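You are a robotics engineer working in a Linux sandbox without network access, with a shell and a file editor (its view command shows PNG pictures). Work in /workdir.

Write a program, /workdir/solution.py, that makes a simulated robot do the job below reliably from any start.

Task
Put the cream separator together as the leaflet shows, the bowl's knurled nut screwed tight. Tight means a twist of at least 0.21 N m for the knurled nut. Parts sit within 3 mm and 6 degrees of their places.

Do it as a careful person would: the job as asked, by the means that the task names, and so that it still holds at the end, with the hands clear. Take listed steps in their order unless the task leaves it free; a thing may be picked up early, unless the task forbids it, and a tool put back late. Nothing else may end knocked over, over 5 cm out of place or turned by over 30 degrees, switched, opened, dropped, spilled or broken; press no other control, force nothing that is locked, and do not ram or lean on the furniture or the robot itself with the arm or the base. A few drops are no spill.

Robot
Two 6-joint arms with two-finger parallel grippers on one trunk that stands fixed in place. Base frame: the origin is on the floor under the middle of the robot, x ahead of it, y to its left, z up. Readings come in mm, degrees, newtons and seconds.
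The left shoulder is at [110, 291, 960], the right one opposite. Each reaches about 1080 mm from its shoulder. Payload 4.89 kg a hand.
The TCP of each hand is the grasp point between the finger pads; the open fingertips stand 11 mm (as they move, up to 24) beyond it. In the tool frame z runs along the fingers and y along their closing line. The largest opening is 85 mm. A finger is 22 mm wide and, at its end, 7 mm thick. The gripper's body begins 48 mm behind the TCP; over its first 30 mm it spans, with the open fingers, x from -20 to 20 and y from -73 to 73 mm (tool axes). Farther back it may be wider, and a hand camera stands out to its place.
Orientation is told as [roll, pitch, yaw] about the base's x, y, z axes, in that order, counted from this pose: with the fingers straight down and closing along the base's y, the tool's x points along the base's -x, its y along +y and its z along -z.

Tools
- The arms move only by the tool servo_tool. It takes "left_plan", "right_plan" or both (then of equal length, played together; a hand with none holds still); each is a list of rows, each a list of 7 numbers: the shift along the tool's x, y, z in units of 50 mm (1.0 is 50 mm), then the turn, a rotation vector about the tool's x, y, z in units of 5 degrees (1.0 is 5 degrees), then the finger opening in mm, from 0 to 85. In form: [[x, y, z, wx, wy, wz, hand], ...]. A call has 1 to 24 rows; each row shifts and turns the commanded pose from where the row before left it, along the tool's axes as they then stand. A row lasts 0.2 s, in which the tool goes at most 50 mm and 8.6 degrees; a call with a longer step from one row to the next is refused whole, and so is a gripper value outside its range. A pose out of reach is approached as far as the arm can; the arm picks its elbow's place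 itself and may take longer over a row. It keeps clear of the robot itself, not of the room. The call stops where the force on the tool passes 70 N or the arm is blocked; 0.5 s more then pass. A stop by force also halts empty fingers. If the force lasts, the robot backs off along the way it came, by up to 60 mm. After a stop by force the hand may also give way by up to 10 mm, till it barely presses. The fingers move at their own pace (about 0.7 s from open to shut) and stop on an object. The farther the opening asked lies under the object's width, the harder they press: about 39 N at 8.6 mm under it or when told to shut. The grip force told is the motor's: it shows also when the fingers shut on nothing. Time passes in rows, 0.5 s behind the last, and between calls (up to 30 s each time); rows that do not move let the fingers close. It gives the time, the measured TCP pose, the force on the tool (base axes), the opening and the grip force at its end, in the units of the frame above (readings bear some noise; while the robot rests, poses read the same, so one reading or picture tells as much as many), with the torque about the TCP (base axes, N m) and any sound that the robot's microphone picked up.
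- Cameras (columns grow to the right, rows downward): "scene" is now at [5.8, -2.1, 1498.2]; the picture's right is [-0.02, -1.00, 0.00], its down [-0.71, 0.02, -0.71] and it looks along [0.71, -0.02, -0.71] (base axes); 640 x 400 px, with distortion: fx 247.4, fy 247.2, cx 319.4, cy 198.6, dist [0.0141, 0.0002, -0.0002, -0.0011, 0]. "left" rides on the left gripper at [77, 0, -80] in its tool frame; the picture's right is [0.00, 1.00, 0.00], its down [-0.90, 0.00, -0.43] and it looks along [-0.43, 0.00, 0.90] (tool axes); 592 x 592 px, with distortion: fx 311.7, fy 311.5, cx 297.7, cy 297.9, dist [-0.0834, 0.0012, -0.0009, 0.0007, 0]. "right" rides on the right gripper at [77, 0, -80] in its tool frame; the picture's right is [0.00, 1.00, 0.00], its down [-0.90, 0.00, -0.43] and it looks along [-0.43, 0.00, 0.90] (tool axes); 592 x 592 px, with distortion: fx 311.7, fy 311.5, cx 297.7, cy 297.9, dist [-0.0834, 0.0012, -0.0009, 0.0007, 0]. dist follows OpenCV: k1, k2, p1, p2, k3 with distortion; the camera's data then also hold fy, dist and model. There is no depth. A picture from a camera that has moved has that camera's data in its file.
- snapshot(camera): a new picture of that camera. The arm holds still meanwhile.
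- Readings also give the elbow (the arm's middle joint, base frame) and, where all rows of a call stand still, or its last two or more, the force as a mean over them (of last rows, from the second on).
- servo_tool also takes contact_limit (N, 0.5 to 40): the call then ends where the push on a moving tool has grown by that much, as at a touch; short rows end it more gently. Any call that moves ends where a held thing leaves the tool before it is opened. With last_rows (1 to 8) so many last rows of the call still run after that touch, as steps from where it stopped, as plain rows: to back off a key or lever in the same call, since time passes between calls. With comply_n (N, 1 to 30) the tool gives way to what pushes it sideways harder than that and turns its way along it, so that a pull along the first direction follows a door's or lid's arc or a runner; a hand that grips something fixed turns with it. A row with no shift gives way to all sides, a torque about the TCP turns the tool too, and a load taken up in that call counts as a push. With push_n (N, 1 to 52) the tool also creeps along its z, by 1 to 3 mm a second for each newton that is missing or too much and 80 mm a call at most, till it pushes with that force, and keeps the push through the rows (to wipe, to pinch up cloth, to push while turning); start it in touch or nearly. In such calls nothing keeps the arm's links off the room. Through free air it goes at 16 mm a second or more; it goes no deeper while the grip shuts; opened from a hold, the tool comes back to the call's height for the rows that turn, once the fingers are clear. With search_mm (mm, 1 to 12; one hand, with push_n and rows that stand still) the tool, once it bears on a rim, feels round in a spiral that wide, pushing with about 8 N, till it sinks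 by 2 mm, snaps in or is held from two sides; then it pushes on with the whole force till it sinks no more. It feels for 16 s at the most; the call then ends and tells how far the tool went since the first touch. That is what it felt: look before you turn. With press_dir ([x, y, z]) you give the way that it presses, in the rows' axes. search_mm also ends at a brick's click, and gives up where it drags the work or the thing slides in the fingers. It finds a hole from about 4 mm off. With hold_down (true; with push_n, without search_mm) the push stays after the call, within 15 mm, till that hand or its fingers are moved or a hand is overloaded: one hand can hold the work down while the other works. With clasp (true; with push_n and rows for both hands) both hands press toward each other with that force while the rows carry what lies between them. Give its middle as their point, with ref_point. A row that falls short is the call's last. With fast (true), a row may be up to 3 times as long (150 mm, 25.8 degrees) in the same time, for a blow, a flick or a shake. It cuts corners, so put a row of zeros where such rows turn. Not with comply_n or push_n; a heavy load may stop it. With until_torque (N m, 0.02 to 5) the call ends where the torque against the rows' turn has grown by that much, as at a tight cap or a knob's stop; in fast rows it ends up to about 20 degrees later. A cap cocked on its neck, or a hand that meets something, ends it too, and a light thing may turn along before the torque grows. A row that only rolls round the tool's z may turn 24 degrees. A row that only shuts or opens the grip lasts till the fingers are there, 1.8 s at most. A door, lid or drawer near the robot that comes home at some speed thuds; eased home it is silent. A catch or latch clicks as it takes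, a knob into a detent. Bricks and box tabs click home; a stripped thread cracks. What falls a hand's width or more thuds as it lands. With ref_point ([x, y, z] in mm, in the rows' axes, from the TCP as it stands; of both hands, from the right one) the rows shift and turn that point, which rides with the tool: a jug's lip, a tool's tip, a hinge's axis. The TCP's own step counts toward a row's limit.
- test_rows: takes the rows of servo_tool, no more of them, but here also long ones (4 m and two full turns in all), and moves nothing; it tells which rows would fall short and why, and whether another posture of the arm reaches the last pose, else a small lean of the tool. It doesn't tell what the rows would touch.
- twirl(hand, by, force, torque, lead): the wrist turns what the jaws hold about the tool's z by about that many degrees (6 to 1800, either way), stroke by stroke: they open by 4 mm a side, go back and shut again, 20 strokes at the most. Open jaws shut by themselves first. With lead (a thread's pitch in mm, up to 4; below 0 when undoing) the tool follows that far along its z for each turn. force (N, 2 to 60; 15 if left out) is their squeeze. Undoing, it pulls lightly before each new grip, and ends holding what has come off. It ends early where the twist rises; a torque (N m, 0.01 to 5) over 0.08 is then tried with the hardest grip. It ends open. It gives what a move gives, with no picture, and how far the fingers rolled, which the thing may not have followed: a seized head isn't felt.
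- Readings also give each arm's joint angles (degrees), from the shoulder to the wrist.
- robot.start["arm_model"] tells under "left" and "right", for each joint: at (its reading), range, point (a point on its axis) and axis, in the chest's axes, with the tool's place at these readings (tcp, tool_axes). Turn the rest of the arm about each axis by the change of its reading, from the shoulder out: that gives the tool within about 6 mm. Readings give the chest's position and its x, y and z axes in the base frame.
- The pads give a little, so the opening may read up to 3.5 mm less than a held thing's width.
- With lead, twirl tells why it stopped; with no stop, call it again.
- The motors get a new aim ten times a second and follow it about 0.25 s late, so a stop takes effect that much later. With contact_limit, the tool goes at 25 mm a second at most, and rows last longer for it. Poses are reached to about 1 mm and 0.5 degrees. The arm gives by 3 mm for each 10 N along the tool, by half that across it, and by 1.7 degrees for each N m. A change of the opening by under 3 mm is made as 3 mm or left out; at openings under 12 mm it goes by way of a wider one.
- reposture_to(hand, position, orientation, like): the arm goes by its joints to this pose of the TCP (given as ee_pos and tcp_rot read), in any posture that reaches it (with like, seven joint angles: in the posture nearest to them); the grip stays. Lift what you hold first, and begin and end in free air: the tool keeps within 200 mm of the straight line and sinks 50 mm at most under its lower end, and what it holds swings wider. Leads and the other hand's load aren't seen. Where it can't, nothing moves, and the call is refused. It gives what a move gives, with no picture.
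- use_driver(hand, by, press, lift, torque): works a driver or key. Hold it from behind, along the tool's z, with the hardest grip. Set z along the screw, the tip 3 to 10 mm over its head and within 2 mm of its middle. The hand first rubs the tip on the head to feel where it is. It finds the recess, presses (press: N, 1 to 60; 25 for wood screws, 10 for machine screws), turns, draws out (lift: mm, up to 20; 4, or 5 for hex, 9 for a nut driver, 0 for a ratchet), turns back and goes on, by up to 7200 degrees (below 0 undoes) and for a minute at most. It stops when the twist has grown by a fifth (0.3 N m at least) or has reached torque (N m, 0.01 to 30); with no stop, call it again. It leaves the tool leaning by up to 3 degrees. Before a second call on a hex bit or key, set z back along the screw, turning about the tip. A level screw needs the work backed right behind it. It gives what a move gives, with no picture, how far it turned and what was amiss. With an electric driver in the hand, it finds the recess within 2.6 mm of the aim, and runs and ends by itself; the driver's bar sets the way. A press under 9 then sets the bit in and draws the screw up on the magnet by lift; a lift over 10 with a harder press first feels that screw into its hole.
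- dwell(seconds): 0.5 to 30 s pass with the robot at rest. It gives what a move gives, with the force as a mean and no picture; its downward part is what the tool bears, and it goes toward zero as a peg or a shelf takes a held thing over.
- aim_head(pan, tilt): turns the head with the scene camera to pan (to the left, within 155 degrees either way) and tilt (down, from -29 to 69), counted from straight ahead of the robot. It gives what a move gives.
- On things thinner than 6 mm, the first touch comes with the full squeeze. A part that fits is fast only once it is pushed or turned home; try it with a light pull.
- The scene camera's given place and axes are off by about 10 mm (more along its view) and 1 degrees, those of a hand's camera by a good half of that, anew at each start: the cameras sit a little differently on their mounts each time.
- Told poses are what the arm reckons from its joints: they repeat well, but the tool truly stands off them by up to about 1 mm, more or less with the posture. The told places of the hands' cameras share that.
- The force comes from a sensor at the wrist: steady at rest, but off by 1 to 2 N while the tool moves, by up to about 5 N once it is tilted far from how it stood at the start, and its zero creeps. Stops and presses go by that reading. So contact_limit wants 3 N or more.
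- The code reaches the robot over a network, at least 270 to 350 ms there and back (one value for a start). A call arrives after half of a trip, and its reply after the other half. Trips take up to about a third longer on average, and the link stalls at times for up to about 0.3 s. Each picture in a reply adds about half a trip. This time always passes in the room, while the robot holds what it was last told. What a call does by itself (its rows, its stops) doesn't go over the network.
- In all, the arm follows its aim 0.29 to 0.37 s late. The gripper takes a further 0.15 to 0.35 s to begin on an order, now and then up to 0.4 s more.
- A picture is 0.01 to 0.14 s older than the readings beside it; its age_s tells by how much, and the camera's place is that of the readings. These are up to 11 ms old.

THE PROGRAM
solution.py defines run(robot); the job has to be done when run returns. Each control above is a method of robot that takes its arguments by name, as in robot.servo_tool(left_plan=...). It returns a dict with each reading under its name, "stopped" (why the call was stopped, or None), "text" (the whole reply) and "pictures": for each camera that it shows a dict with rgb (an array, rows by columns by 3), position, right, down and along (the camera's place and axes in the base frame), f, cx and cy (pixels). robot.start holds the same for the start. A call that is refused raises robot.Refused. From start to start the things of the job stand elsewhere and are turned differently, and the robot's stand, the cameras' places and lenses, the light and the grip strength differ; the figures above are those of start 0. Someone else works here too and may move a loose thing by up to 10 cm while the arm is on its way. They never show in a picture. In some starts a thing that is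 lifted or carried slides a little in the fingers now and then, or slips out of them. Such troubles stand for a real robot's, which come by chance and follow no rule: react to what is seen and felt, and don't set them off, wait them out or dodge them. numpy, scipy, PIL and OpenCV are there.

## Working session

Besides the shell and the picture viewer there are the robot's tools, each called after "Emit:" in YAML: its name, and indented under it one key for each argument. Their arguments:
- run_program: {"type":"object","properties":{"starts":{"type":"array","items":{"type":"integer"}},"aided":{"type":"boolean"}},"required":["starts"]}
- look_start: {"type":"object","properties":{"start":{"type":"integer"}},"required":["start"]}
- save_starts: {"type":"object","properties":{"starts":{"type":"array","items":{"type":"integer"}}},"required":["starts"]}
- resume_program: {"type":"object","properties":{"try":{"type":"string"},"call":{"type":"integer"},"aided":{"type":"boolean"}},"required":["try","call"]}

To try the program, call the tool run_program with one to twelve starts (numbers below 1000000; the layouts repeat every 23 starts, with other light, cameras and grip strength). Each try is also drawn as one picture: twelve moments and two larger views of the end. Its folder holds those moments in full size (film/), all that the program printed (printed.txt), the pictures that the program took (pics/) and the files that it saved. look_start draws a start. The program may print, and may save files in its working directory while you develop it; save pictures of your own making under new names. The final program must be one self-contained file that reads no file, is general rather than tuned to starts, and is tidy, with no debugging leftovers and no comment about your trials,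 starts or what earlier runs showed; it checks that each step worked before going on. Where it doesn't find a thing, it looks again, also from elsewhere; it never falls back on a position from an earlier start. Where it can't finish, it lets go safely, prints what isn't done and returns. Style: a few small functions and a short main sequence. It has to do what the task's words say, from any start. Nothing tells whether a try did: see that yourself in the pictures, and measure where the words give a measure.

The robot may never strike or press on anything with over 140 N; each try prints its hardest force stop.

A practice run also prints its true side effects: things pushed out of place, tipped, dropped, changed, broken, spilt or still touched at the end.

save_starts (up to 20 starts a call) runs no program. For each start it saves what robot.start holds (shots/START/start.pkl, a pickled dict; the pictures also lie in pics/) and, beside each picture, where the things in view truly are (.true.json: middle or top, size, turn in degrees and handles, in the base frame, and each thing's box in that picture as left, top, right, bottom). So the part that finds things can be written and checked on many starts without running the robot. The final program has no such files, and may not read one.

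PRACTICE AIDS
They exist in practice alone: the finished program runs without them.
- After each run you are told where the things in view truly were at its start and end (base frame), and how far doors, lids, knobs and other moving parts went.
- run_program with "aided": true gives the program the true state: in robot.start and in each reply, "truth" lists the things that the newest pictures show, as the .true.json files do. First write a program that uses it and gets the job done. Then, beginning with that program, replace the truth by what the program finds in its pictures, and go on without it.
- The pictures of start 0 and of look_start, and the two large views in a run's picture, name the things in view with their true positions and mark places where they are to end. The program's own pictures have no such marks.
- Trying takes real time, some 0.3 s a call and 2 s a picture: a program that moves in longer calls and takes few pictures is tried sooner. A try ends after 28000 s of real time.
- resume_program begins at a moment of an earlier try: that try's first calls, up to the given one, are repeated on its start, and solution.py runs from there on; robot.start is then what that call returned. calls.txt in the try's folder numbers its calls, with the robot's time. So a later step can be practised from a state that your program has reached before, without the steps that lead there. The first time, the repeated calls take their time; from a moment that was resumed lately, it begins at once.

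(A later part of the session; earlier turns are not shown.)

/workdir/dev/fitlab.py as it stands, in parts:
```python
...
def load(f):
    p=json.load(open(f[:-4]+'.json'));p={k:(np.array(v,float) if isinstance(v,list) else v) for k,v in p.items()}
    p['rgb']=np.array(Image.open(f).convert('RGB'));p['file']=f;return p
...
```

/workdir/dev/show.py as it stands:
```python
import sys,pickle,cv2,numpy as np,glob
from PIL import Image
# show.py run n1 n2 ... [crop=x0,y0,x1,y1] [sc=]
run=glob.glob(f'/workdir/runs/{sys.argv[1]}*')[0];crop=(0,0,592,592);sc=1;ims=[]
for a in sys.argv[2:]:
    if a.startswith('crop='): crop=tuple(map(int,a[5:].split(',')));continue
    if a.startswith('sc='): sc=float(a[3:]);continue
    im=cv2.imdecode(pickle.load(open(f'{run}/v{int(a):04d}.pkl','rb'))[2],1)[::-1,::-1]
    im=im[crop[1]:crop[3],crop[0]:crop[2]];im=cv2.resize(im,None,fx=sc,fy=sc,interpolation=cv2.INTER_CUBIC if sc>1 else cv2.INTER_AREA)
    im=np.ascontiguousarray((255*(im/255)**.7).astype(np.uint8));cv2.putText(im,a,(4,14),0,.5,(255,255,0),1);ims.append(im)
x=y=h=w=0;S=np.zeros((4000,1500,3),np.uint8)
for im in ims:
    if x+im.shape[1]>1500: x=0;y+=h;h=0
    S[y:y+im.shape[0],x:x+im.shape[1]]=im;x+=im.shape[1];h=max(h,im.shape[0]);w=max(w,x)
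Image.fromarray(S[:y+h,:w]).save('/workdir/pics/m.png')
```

```bash
cd /workdir && grep -E "snap" runs/021_start6/log.txt | awk '{print $1,$3}' | sed -n 24,36p | tr '\n' ' '; echo; grep -E "snap" runs/021_start19/log.txt | awk '{print $1,$3}' | sed -n 16,28p | tr '\n' ' '; sed -n 156,185p runs/021_start6/log.txt | cut -c1-110
```

```text
#72 left #77 left #79 left #87 left #90 right #95 right #102 left #107 left #109 left #117 left #119 left #124 left #126 left 
#37 left #44 left #51 left #53 left #55 left #58 right #60 right #62 right #65 left #67 left #69 left #72 right #74 right   #98 servo r t260.2 [743.7, 12.8, 1020.5] [-0.2, 0.2, 31.0] F[0.4, 0.0, -0.7] M[-0.01, 0.05, -0.01] w44.4 g0.
  #99 servo r t262.8 [743.8, 12.8, 1020.5] [-0.2, 0.2, 31.0] F[0.4, 0.2, -0.6] M[-0.04, 0.06, -0.01] w85.2 g0.
plan cone disc left -10.000000000000004 [0. 0. 0.] -> -30.144018751898678 [ 0.  0. -0.] [749.86  -0.42 850.6 ]
  #100 servo r t267.9 [499.6, -479.9, 1099.5] [0.2, 0.2, -0.1] F[0.5, 0.6, -1.3] M[-0.09, 0.06, -0.01] w85.2 g
  #101 servo l t272.7 [773.1, 231.1, 827.1] [-0.2, -0.2, -10.1] F[-0.4, -0.7, 0.4] M[0.11, -0.06, 0.0] w85.2 g
  #102 snap left
spot cone disc [773.4  231.99 762.  ] [-0.05 -0.05  0.  ] 0.97 0.67 1.0
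  #103 servo l t276.2 [773.1, 231.2, 827.3] [-0.2, -0.2, -10.1] F[-0.2, -0.4, 0.4] M[0.06, -0.04, 0.0] w68.4 g
  #104 servo l t280.3 [773.4, 232.0, 778.1] [0.3, 0.0, -10.1] F[-0.3, -0.4, -0.3] M[0.07, -0.05, -0.01] w68.4 
  #105 servo l t283.1 [773.5, 232.0, 778.5] [0.3, 0.0, -10.1] F[0.1, -0.5, 0.6] M[0.08, -0.01, 0.0] w55.2 g35.
  #106 servo l t285.9 [773.3, 232.0, 808.3] [0.3, 0.0, -10.1] F[-0.3, -0.5, -1.2] M[0.08, -0.06, -0.02] w55.2 
  #107 snap left
hold cone disc [ 0.47 -0.11  0.18] [-0.03 -0.26 -0.  ] 0.85 1.0 0.81
  #108 servo l t291.1 [750.2, 0.2, 942.4] [0.0, 0.3, -30.1] F[-0.5, -0.7, -0.5] M[0.1, -0.07, 0.01] w55.2 g35.
  #109 snap left
hold cone disc [-0.07 -0.03 -0.01] [ 0.   -0.05 -0.  ] 0.78 1.0 0.81
  guide housing [-0.1  -0.27  0.  ] 0.87 0.73
  #110 servo l t294.0 [749.3, -1.0, 936.9] [0.4, 0.6, -30.1] F[-0.7, -0.4, 0.2] M[0.07, -0.11, -0.02] w55.2 g3
  #111 servo l t298.7 [749.3, -0.1, 878.1] [0.3, 0.2, -30.4] F[-0.2, -1.0, 0.0] M[0.15, -0.06, 0.0] w55.2 g35.
  #112 servo l t301.7 [749.6, -0.2, 870.4] [0.3, 0.3, -30.4] F[-0.4, -0.9, 0.1] M[0.15, -0.06, 0.0] w55.2 g35.
put cone disc [749.82  -0.33 854.07] over seat 3.5 short 3.6 [-0.4 -0.9  0.1]
  #113 servo l t305.0 [749.6, -0.2, 870.5] [0.3, 0.2, -30.4] F[-0.5, -1.1, 0.4] M[0.17, -0.07, -0.01] w68.0 g0
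  #114 servo l t308.1 [750.1, -1.1, 935.4] [0.3, 0.2, -30.4] F[-0.6, -0.6, -0.8] M[0.1, -0.08, -0.01] w68.0 g0
  #115 servo l t310.5 [750.1, -0.8, 965.6] [0.3, 0.2, -30.4] F[-0.5, -0.1, -1.0] M[0.03, -0.08, -0.01] w85.2 g
  #116 servo l t312.6 [750.1, -0.8, 965.6] [0.3, 0.2, -30.4] F[-0.7, -0.1, -1.1] M[0.04, -0.11, -0.02] w85.2 g
  #117 snap left
sits cone disc [-0.08  0.18  0.87] [-0.07  0.03 -0.  ] 0 0.95 1.0 0.76
=== install cone disc state at call 117
plan cone disc left -20.000000000000004 [0. 0. 0.] -> -30.14401875189865 [0. 0. 0.] [749.86  -0.42 853.5 ] 0
  #118 servo l t318.1 [687.2, 234.3, 827.1] [0.0, 0.1, -19.7] F[-0.7, -0.7, 0.6] M[0.1, -0.1, 0.0] w85.2 g0.1 
```

```bash
cd /workdir && sed -n 255,300p runs/021_start6/log.txt | grep snap | awk '{print $1,$3}' | tr '\n' ' '; python3 dev/show.py 021_start19 51 53 55 62 69 83 sc=0.84
```

```text
#173 left #176 left #178 left #180 left #183 right #185 right #187 right #190 left #192 left #194 left 
```

View /workdir/pics/m.png

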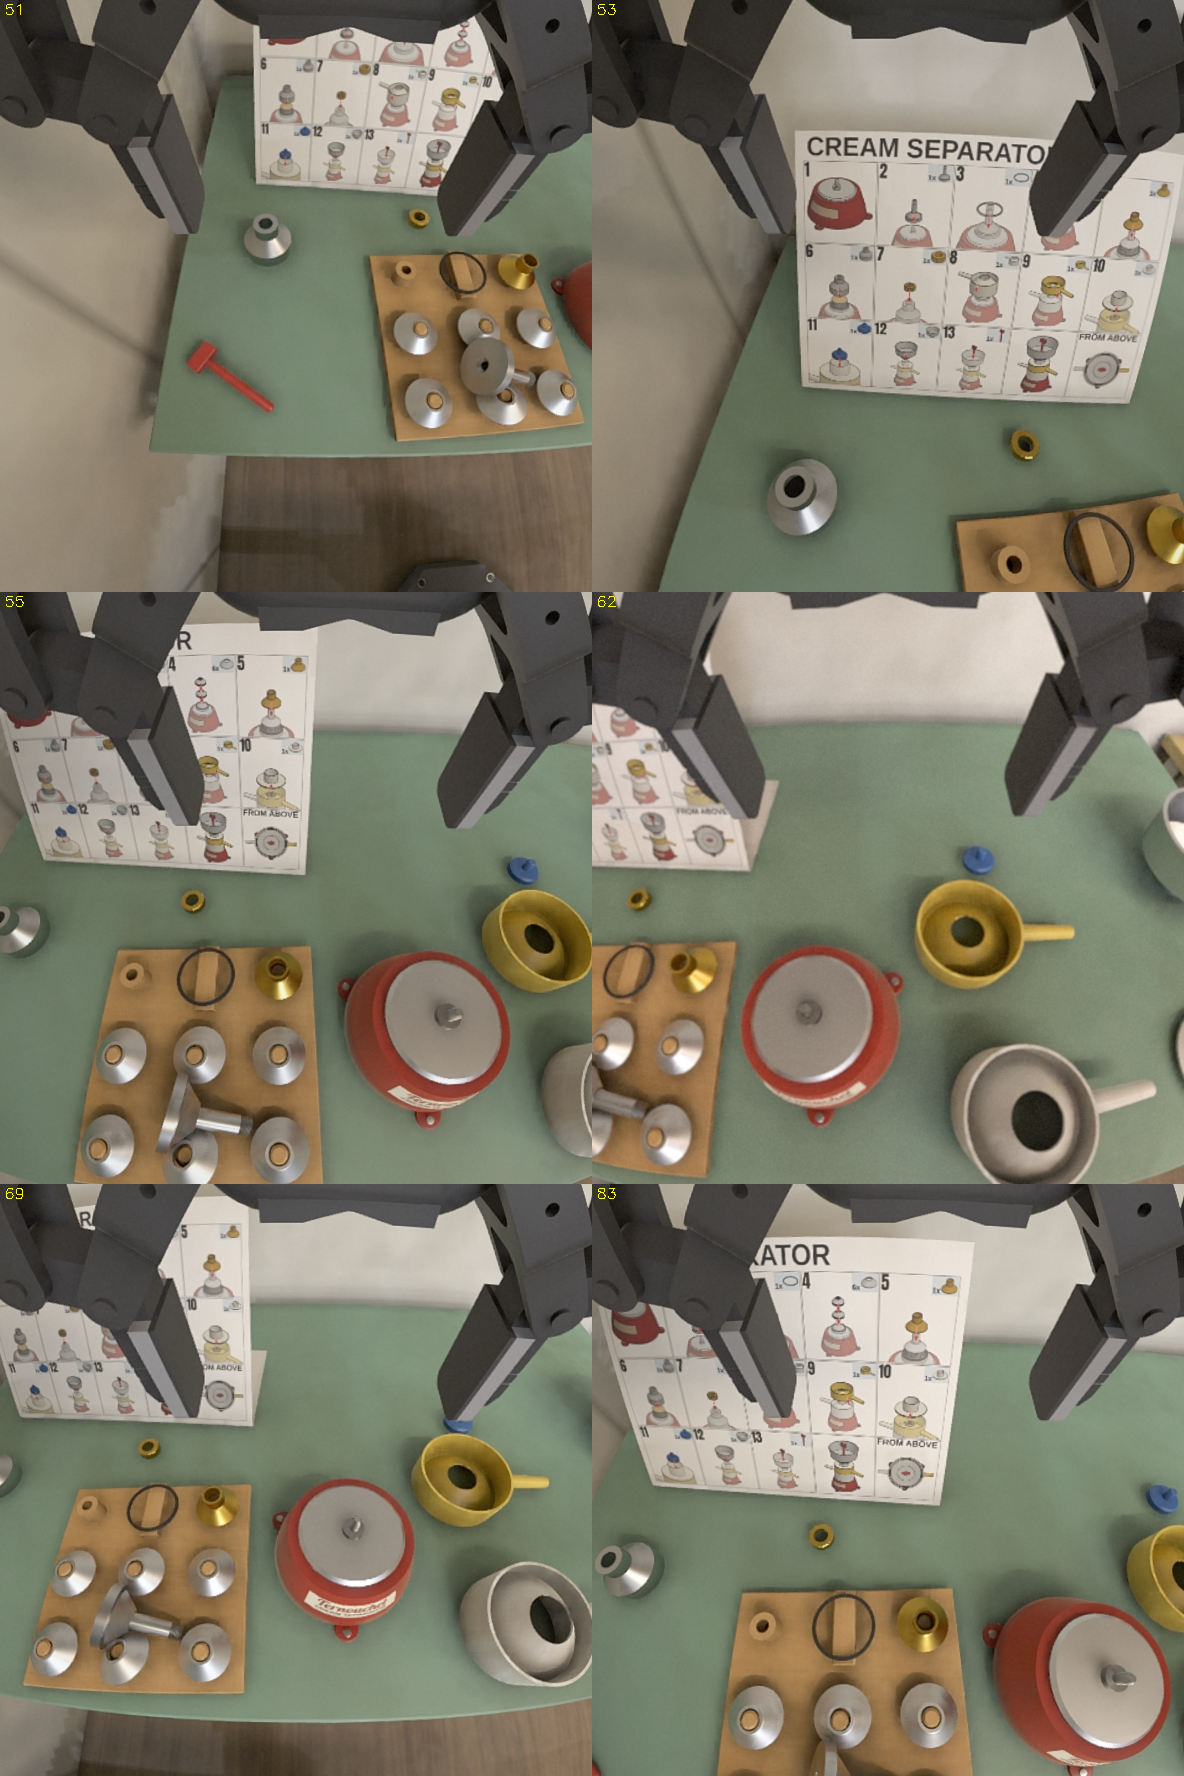

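```bash
cd /workdir && python3 dev/show.py 021_start6 176 178 180 190 192 194 sc=0.84; cp pics/m.png pics/m1.png; grep -B1 "^spot cone" runs/021_start6/log.txt | grep snap; python3 dev/show.py 021_start6 $(grep -B1 "^spot cone" runs/021_start6/log.txt | grep snap | tail -2 | awk '{print substr($1,2)}') sc=1.25
```

```text
  #72 snap left
  #90 snap right
  #102 snap left
  #119 snap left
  #138 snap left
  #156 snap left
```

View /workdir/pics/m.png

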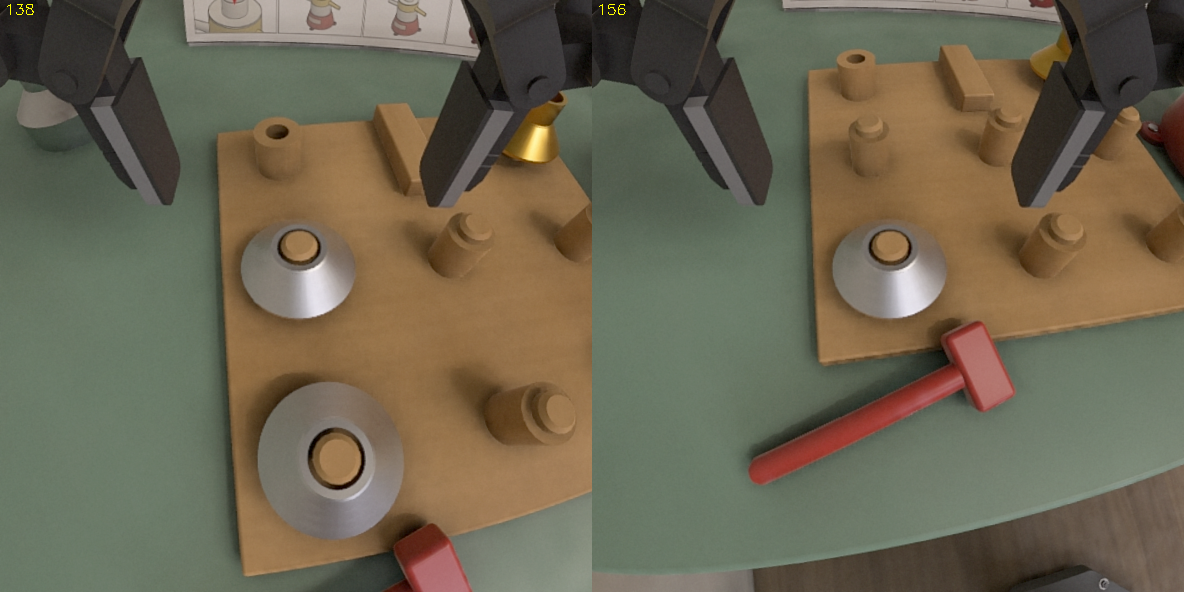

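```bash
cd /workdir && cp -r src src_021
python3 - <<'E'
import json
d=json.load(open('/workdir/shots/6/pics/000_scene.true.json'))
for t in d['things'][:14]: print({k:v for k,v in t.items() if k!='box'})
E
python3 dev/show.py 021_start6 176 178 180 190 192 194 sc=0.84
```

```text
{'name': 'bowl base', 'centre': [707.0, 531.0, 781.0], 'size': [68.0, 68.0, 83.0], 'yaw': -3.0, 'tilt': 0, 'foot_top_z': [740.0, 823.0]}
{'name': 'rubber seal', 'centre': [858.0, 230.0, 766.0], 'size': [68.0, 68.0, 4.0], 'yaw': -92.0, 'tilt': 0, 'foot_top_z': [764.0, 768.0]}
{'name': 'cone disc', 'centre': [686.0, 150.0, 771.0], 'size': [56.0, 56.0, 18.0], 'yaw': -92.0, 'tilt': 0, 'foot_top_z': [762.0, 779.0]}
{'name': 'cone disc', 'centre': [689.0, 235.0, 771.0], 'size': [56.0, 56.0, 18.0], 'yaw': -92.0, 'tilt': 0, 'foot_top_z': [762.0, 779.0]}
{'name': 'cone disc', 'centre': [691.0, 320.0, 771.0], 'size': [56.0, 56.0, 18.0], 'yaw': -92.0, 'tilt': 0, 'foot_top_z': [762.0, 779.0]}
{'name': 'cone disc', 'centre': [771.0, 147.0, 771.0], 'size': [56.0, 56.0, 18.0], 'yaw': -92.0, 'tilt': 0, 'foot_top_z': [762.0, 779.0]}
{'name': 'cone disc', 'centre': [773.0, 232.0, 771.0], 'size': [56.0, 56.0, 18.0], 'yaw': -92.0, 'tilt': 0, 'foot_top_z': [762.0, 779.0]}
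{'name': 'cone disc', 'centre': [776.0, 317.0, 771.0], 'size': [56.0, 56.0, 18.0], 'yaw': -92.0, 'tilt': 0, 'foot_top_z': [762.0, 779.0]}
{'name': 'necked top disc', 'centre': [856.0, 145.0, 778.0], 'size': [56.0, 56.0, 33.0], 'yaw': -92.0, 'tilt': 0, 'foot_top_z': [762.0, 795.0]}
{'name': 'bowl hood', 'centre': [956.0, 472.0, 768.0], 'size': [68.0, 68.0, 57.0], 'yaw': -173.0, 'tilt': 0, 'foot_top_z': [740.0, 797.0]}
{'name': 'skim milk spout', 'centre': [661.0, -235.0, 777.0], 'size': [204.0, 124.0, 74.0], 'yaw': 94.0, 'tilt': 0, 'foot_top_z': [740.0, 814.0]}
{'name': 'cream spout', 'centre': [854.0, -268.0, 765.0], 'size': [204.0, 124.0, 50.0], 'yaw': -106.0, 'tilt': 0, 'foot_top_z': [740.0, 790.0]}
{'name': 'float chamber', 'centre': [684.0, -526.0, 763.0], 'size': [124.0, 124.0, 47.0], 'yaw': 77.0, 'tilt': 0, 'foot_top_z': [740.0, 787.0]}
{'name': 'float', 'centre': [637.0, 26.0, 756.0], 'size': [46.0, 46.0, 32.0], 'yaw': -152.0, 'tilt': 0, 'foot_top_z': [740.0, 772.0]}
```

View /workdir/pics/m.png

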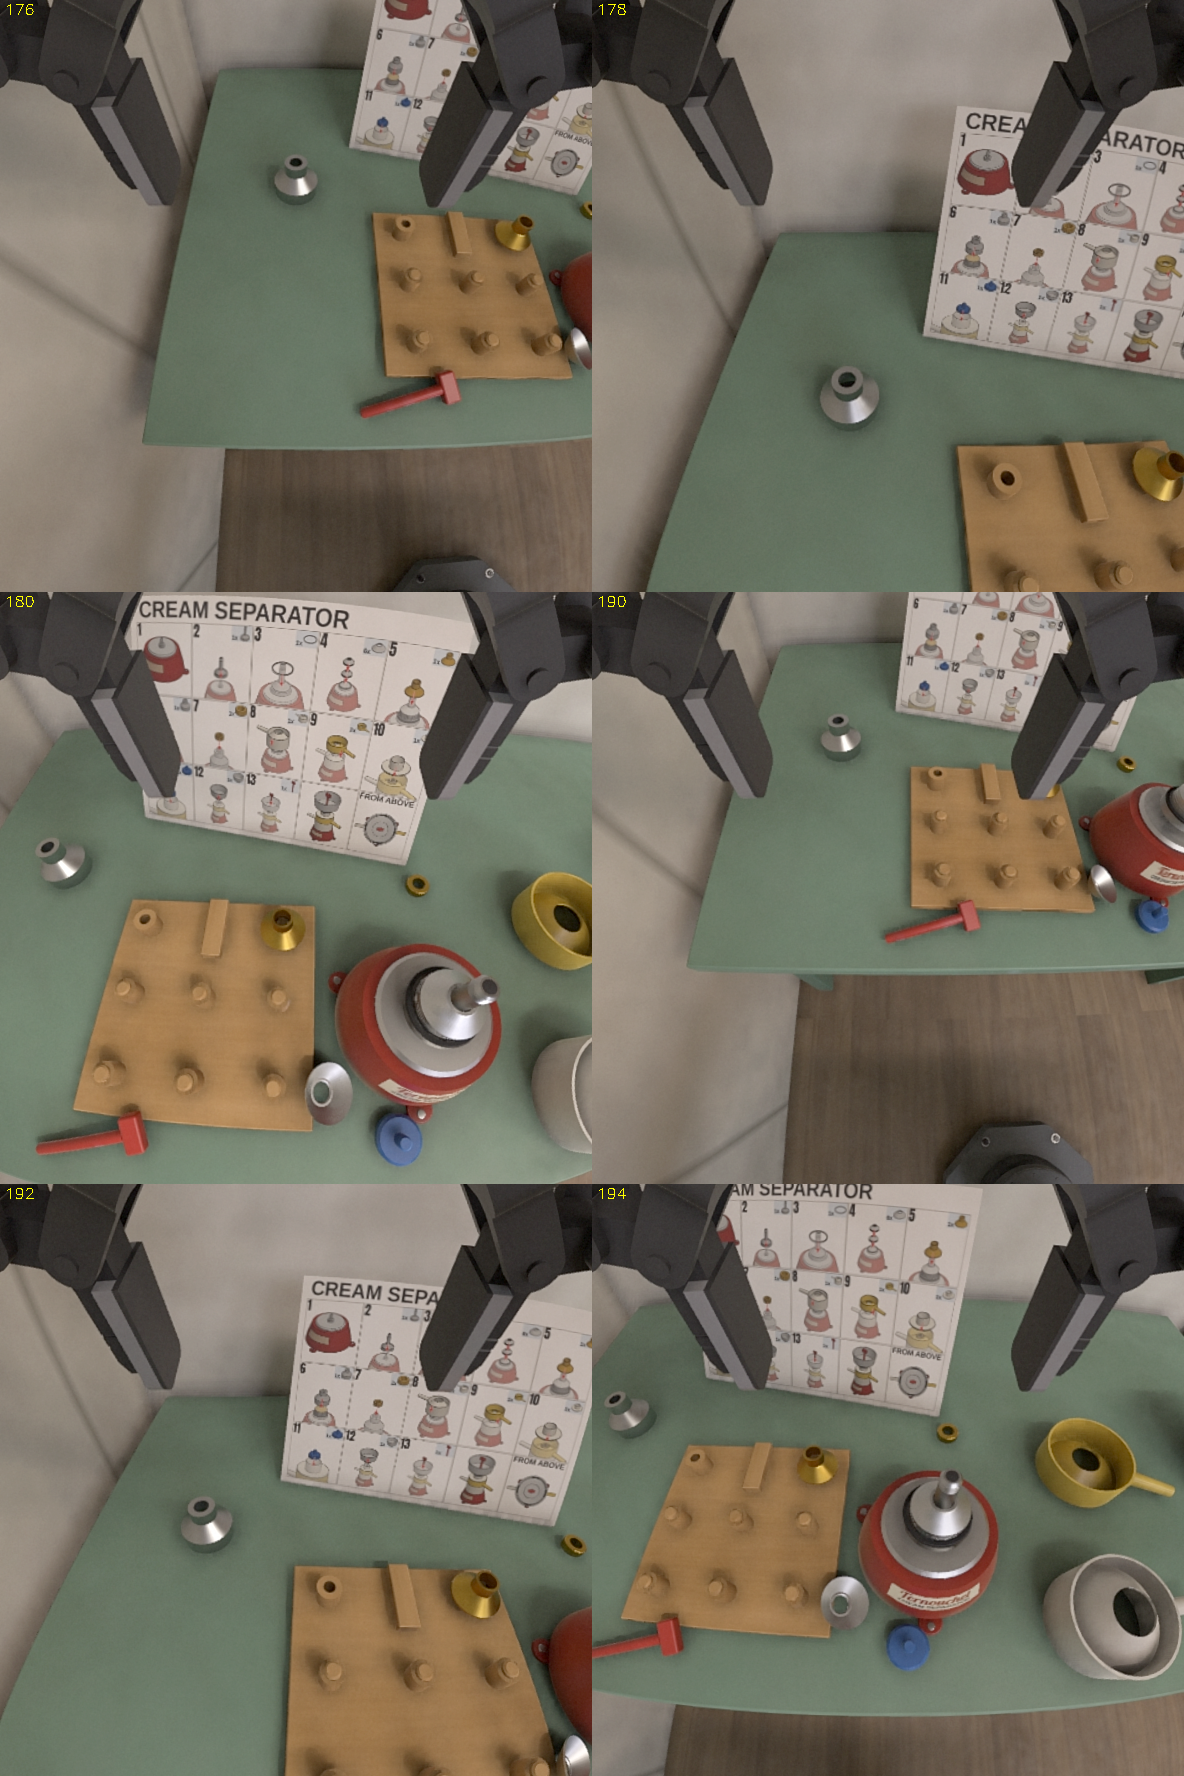

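```bash
cd /workdir && sed -n 432,448p runs/021_start5/log.txt | sed -E 's/M\[[^]]*\]//; s/the commanded pose.*//' | cut -c1-200;  grep -E "^(spot|plan) cream" runs/021_start5/log.txt; sed -n 456,472p runs/021_start3/log.txt | sed -E 's/M\[[^]]*\]//; s/the commanded pose.*//' | cut -c1-200; grep -h "^hold cream" runs/021_start*/log.txt | awk '{print $(NF-2),$(NF-1),$NF}' | tr '\n' ';'; grep -h "^  pipe" runs/021_start{1,2,3,7,8}/log.txt | cut -c8- | sed 's/milk//; s/spout//' | tr '\n' ';'
```

```text
  #292 servo r t888.5 [711.4, -4.9, 974.2] [0.0, 0.4, 38.7] F[0.0, -0.8, -0.5]  w85.2 g0.1   
  #293 servo r t890.4 [711.4, -4.9, 974.2] [0.0, 0.4, 38.7] F[-0.1, -0.8, -0.7]  w85.2 g0.2   
  #294 snap right
  pipe skim milk spout 89.8 -> 89.6 0.95
sits skim milk spout [-0.49 -0.1   0.11] [ 0.07 -0.11 -0.  ] -0.3 0.93 0.91 0.93
=== install skim milk spout state at call 294
plan cream spout right 13.40008252692055 [ 0.  0. -0.] -> -130.17176099516314 [0. 0. 0.] [749.21 -50.07 873.1 ] 10
  #295 servo r t896.2 [875.3, -253.0, 841.8] [0.4, 0.1, 14.0] F[0.7, -0.7, 0.4]  w85.2 g0.1   
  #296 snap right
spot cream spout [ 888.38 -312.86  740.  ] [ 0.11 -0.58  0.  ] 0.89 0.96 0.89
  pipe cream spout 53.4 -> 54.1 0.92
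  #297 servo r t900.3 [875.3, -252.9, 842.0] [0.4, 0.1, 13.8] F[0.9, -0.8, 0.8]  w16.8 g0.0   
  #298 servo r t903.9 [873.8, -254.6, 798.7] [-0.1, 0.3, 13.8] F[0.1, -0.2, 0.5]  w16.8 g0.1 {'contact_limit': 5}  
  #299 servo r t906.2 [873.7, -254.6, 798.9] [-0.2, -0.2, 13.8] F[-0.5, -0.2, -0.2]  w0.0 g29.5   
  #300 servo r t908.8 [873.7, -254.6, 828.8] [-0.2, -0.2, 13.8] F[0.4, -0.7, -0.4]  w0.0 g29.0   
MISHAP the cream spout is not in the hand
  #301 servo l t910.7 [500.3, 474.7, 1099.8] [-0.2, -0.2, 0.0] F[0.3, 0.2, 0.1]  w85.2 g0.0   
plan cream spout right 13.40008252692055 [ 0.  0. -0.] -> -130.17176099516314 [0. 0. 0.] [749.21 -50.07 873.1 ] 10
spot cream spout [ 888.38 -312.86  740.  ] [ 0.11 -0.58  0.  ] 0.89 0.96 0.89
plan cream spout right 13.262921136975804 [ 0.  0. -0.] -> -130.17176099516317 [0. 0. 0.] [749.21 -50.07 873.1 ] 11
spot cream spout [ 958.73 -346.31  740.  ] [-0.04 -0.5   0.  ] 0.89 0.9 0.86
  #314 snap right
  pipe skim milk spout 90.1 -> 90.5 0.84
sits skim milk spout [-0.16  0.21  0.56] [ 0.01 -0.05  0.06] 0.4 0.92 0.91 0.94
=== install skim milk spout state at call 314
plan cream spout right 40.09515259562079 [  0. -30.   0.] -> -49.931813050349966 [ -0. -30.  -0.] [799.93 -50.16 873.1 ] 37
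  #315 servo r t882.8 [1028.5, -222.8, 844.4] [-0.1, -30.0, 40.3] F[-1.3, 0.6, -0.6]  w85.2 g0.1   
  #316 snap right
spot cream spout [1072.62 -263.92  740.  ] [-0.23 -0.05  0.  ] 0.8 0.6 1.0
  pipe cream spout 0.1 -> 81.0 0.02
  #317 servo r t886.1 [1028.5, -222.7, 844.6] [-0.1, -30.0, 40.3] F[-1.3, 0.5, -0.7]  w16.5 g0.1   
  #318 servo r t889.9 [1027.2, -223.5, 796.9] [-0.1, -30.0, 40.3] F[-1.7, -0.3, -0.7]  w16.5 g0.0 {'contact_limit': 5}  
  #319 servo r t891.8 [1027.1, -223.4, 796.8] [0.0, -29.9, 40.2] F[-1.5, -0.5, -0.3]  w5.5 g35.9   
  #320 servo r t894.2 [1027.0, -223.4, 826.6] [0.0, -29.9, 40.2] F[-1.5, 0.1, -1.7]  w5.5 g36.1   
  #321 snap right
hold cream spout [-1.09 -0.94  1.47] [-1.28 -0.94  4.26] 0.63 0.25 0.43
MISHAP the cream spout is not seen in the hand
  #322 servo l t896.7 [499.7, 473.4, 1099.2] [0.2, -0.1, 0.1] F[-0.1, 0.3, 0.1]  w84.8 g0.0   
0.58 1.0 0.45;0.67 0.83 0.45;0.65 0.86 0.5;0.6 0.91 0.5;0.58 0.91 0.45;0.55 0.82 0.45;0.75 0.92 0.5;0.71 0.91 0.51;0.64 0.93 0.5;0.7 0.91 0.5;0.77 0.93 0.57;0.85 1.0 0.61;0.7 0.91 0.49;0.69 0.82 0.5;0.63 0.25 0.43;0.43 0.2 0.42;0.59 0.5 0.43;0.65 0.83 0.42;0.62 0.92 0.45;0.69 0.83 0.45;0.64 0.85 0.5;0.6 0.85 0.51;0.7 0.85 0.52;0.73 0.92 0.52;0.62 0.9 0.42;0.57 0.8 0.44;skim   0.0 -> 111.1 0.84;cream  0.0 -> -3.3 0.82;skim   0.0 -> 111.0 0.8;cream  0.0 -> -2.9 0.83;skim   111.0 -> 111.6 0.94;skim   89.7 -> 89.8 0.84;cream  -2.9 -> -2.3 0.86;cream  -90.3 -> -89.1 0.34;cream  -90.3 -> -88.4 0.34;cream  -90.3 -> -89.3 0.76;skim   0.0 -> 106.7 0.83;cream  0.0 -> 170.2 0.93;skim   106.7 -> 107.5 0.92;skim   89.9 -> 89.6 0.96;cream  170.2 -> 169.3 0.28;cream  0.0 -> -166.9 0.93;cream  -166.9 -> -167.4 0.68;cream  -90.1 -> -80.0 0.87;cream  -80.0 -> -79.2 0.39;cream  -90.1 -> -88.2 0.33;cream  -90.1 -> -88.2 0.36;skim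   0.0 -> 46.2 0.88;cream  0.0 -> 0.1 0.66;skim   46.2 -> 46.0 0.95;skim   90.1 -> 90.5 0.84;cream  0.1 -> 81.0 0.02;cream  0.1 -> 79.9 0.01;cream  0.1 -> -2.0 0.04;cream  -89.9 -> -95.5 0.13;cream  -89.9 -> -94.8 0.72;cream  -94.8 -> -96.3 0.28;cream  -89.9 -> -88.2 0.34;cream  -89.9 -> -88.1 0.36;skim   0.0 -> -96.2 0.89;cream  0.0 -> -98.4 0.53;skim   -96.2 -> -92.4 0.31;skim   90.2 -> 93.5 0.87;cream  -98.4 -> -98.4 0.25;cream  -89.8 -> -89.0 0.33;cream  -89.8 -> -89.1 0.41;skim   0.0 -> -99.2 0.74;cream  0.0 -> -157.4 0.84;skim   -99.2 -> -97.5 0.85;skim   90.2 -> 89.8 0.91;cream  -157.4 -> -157.3 0.7;cream  -89.9 -> -91.9 0.51;
```

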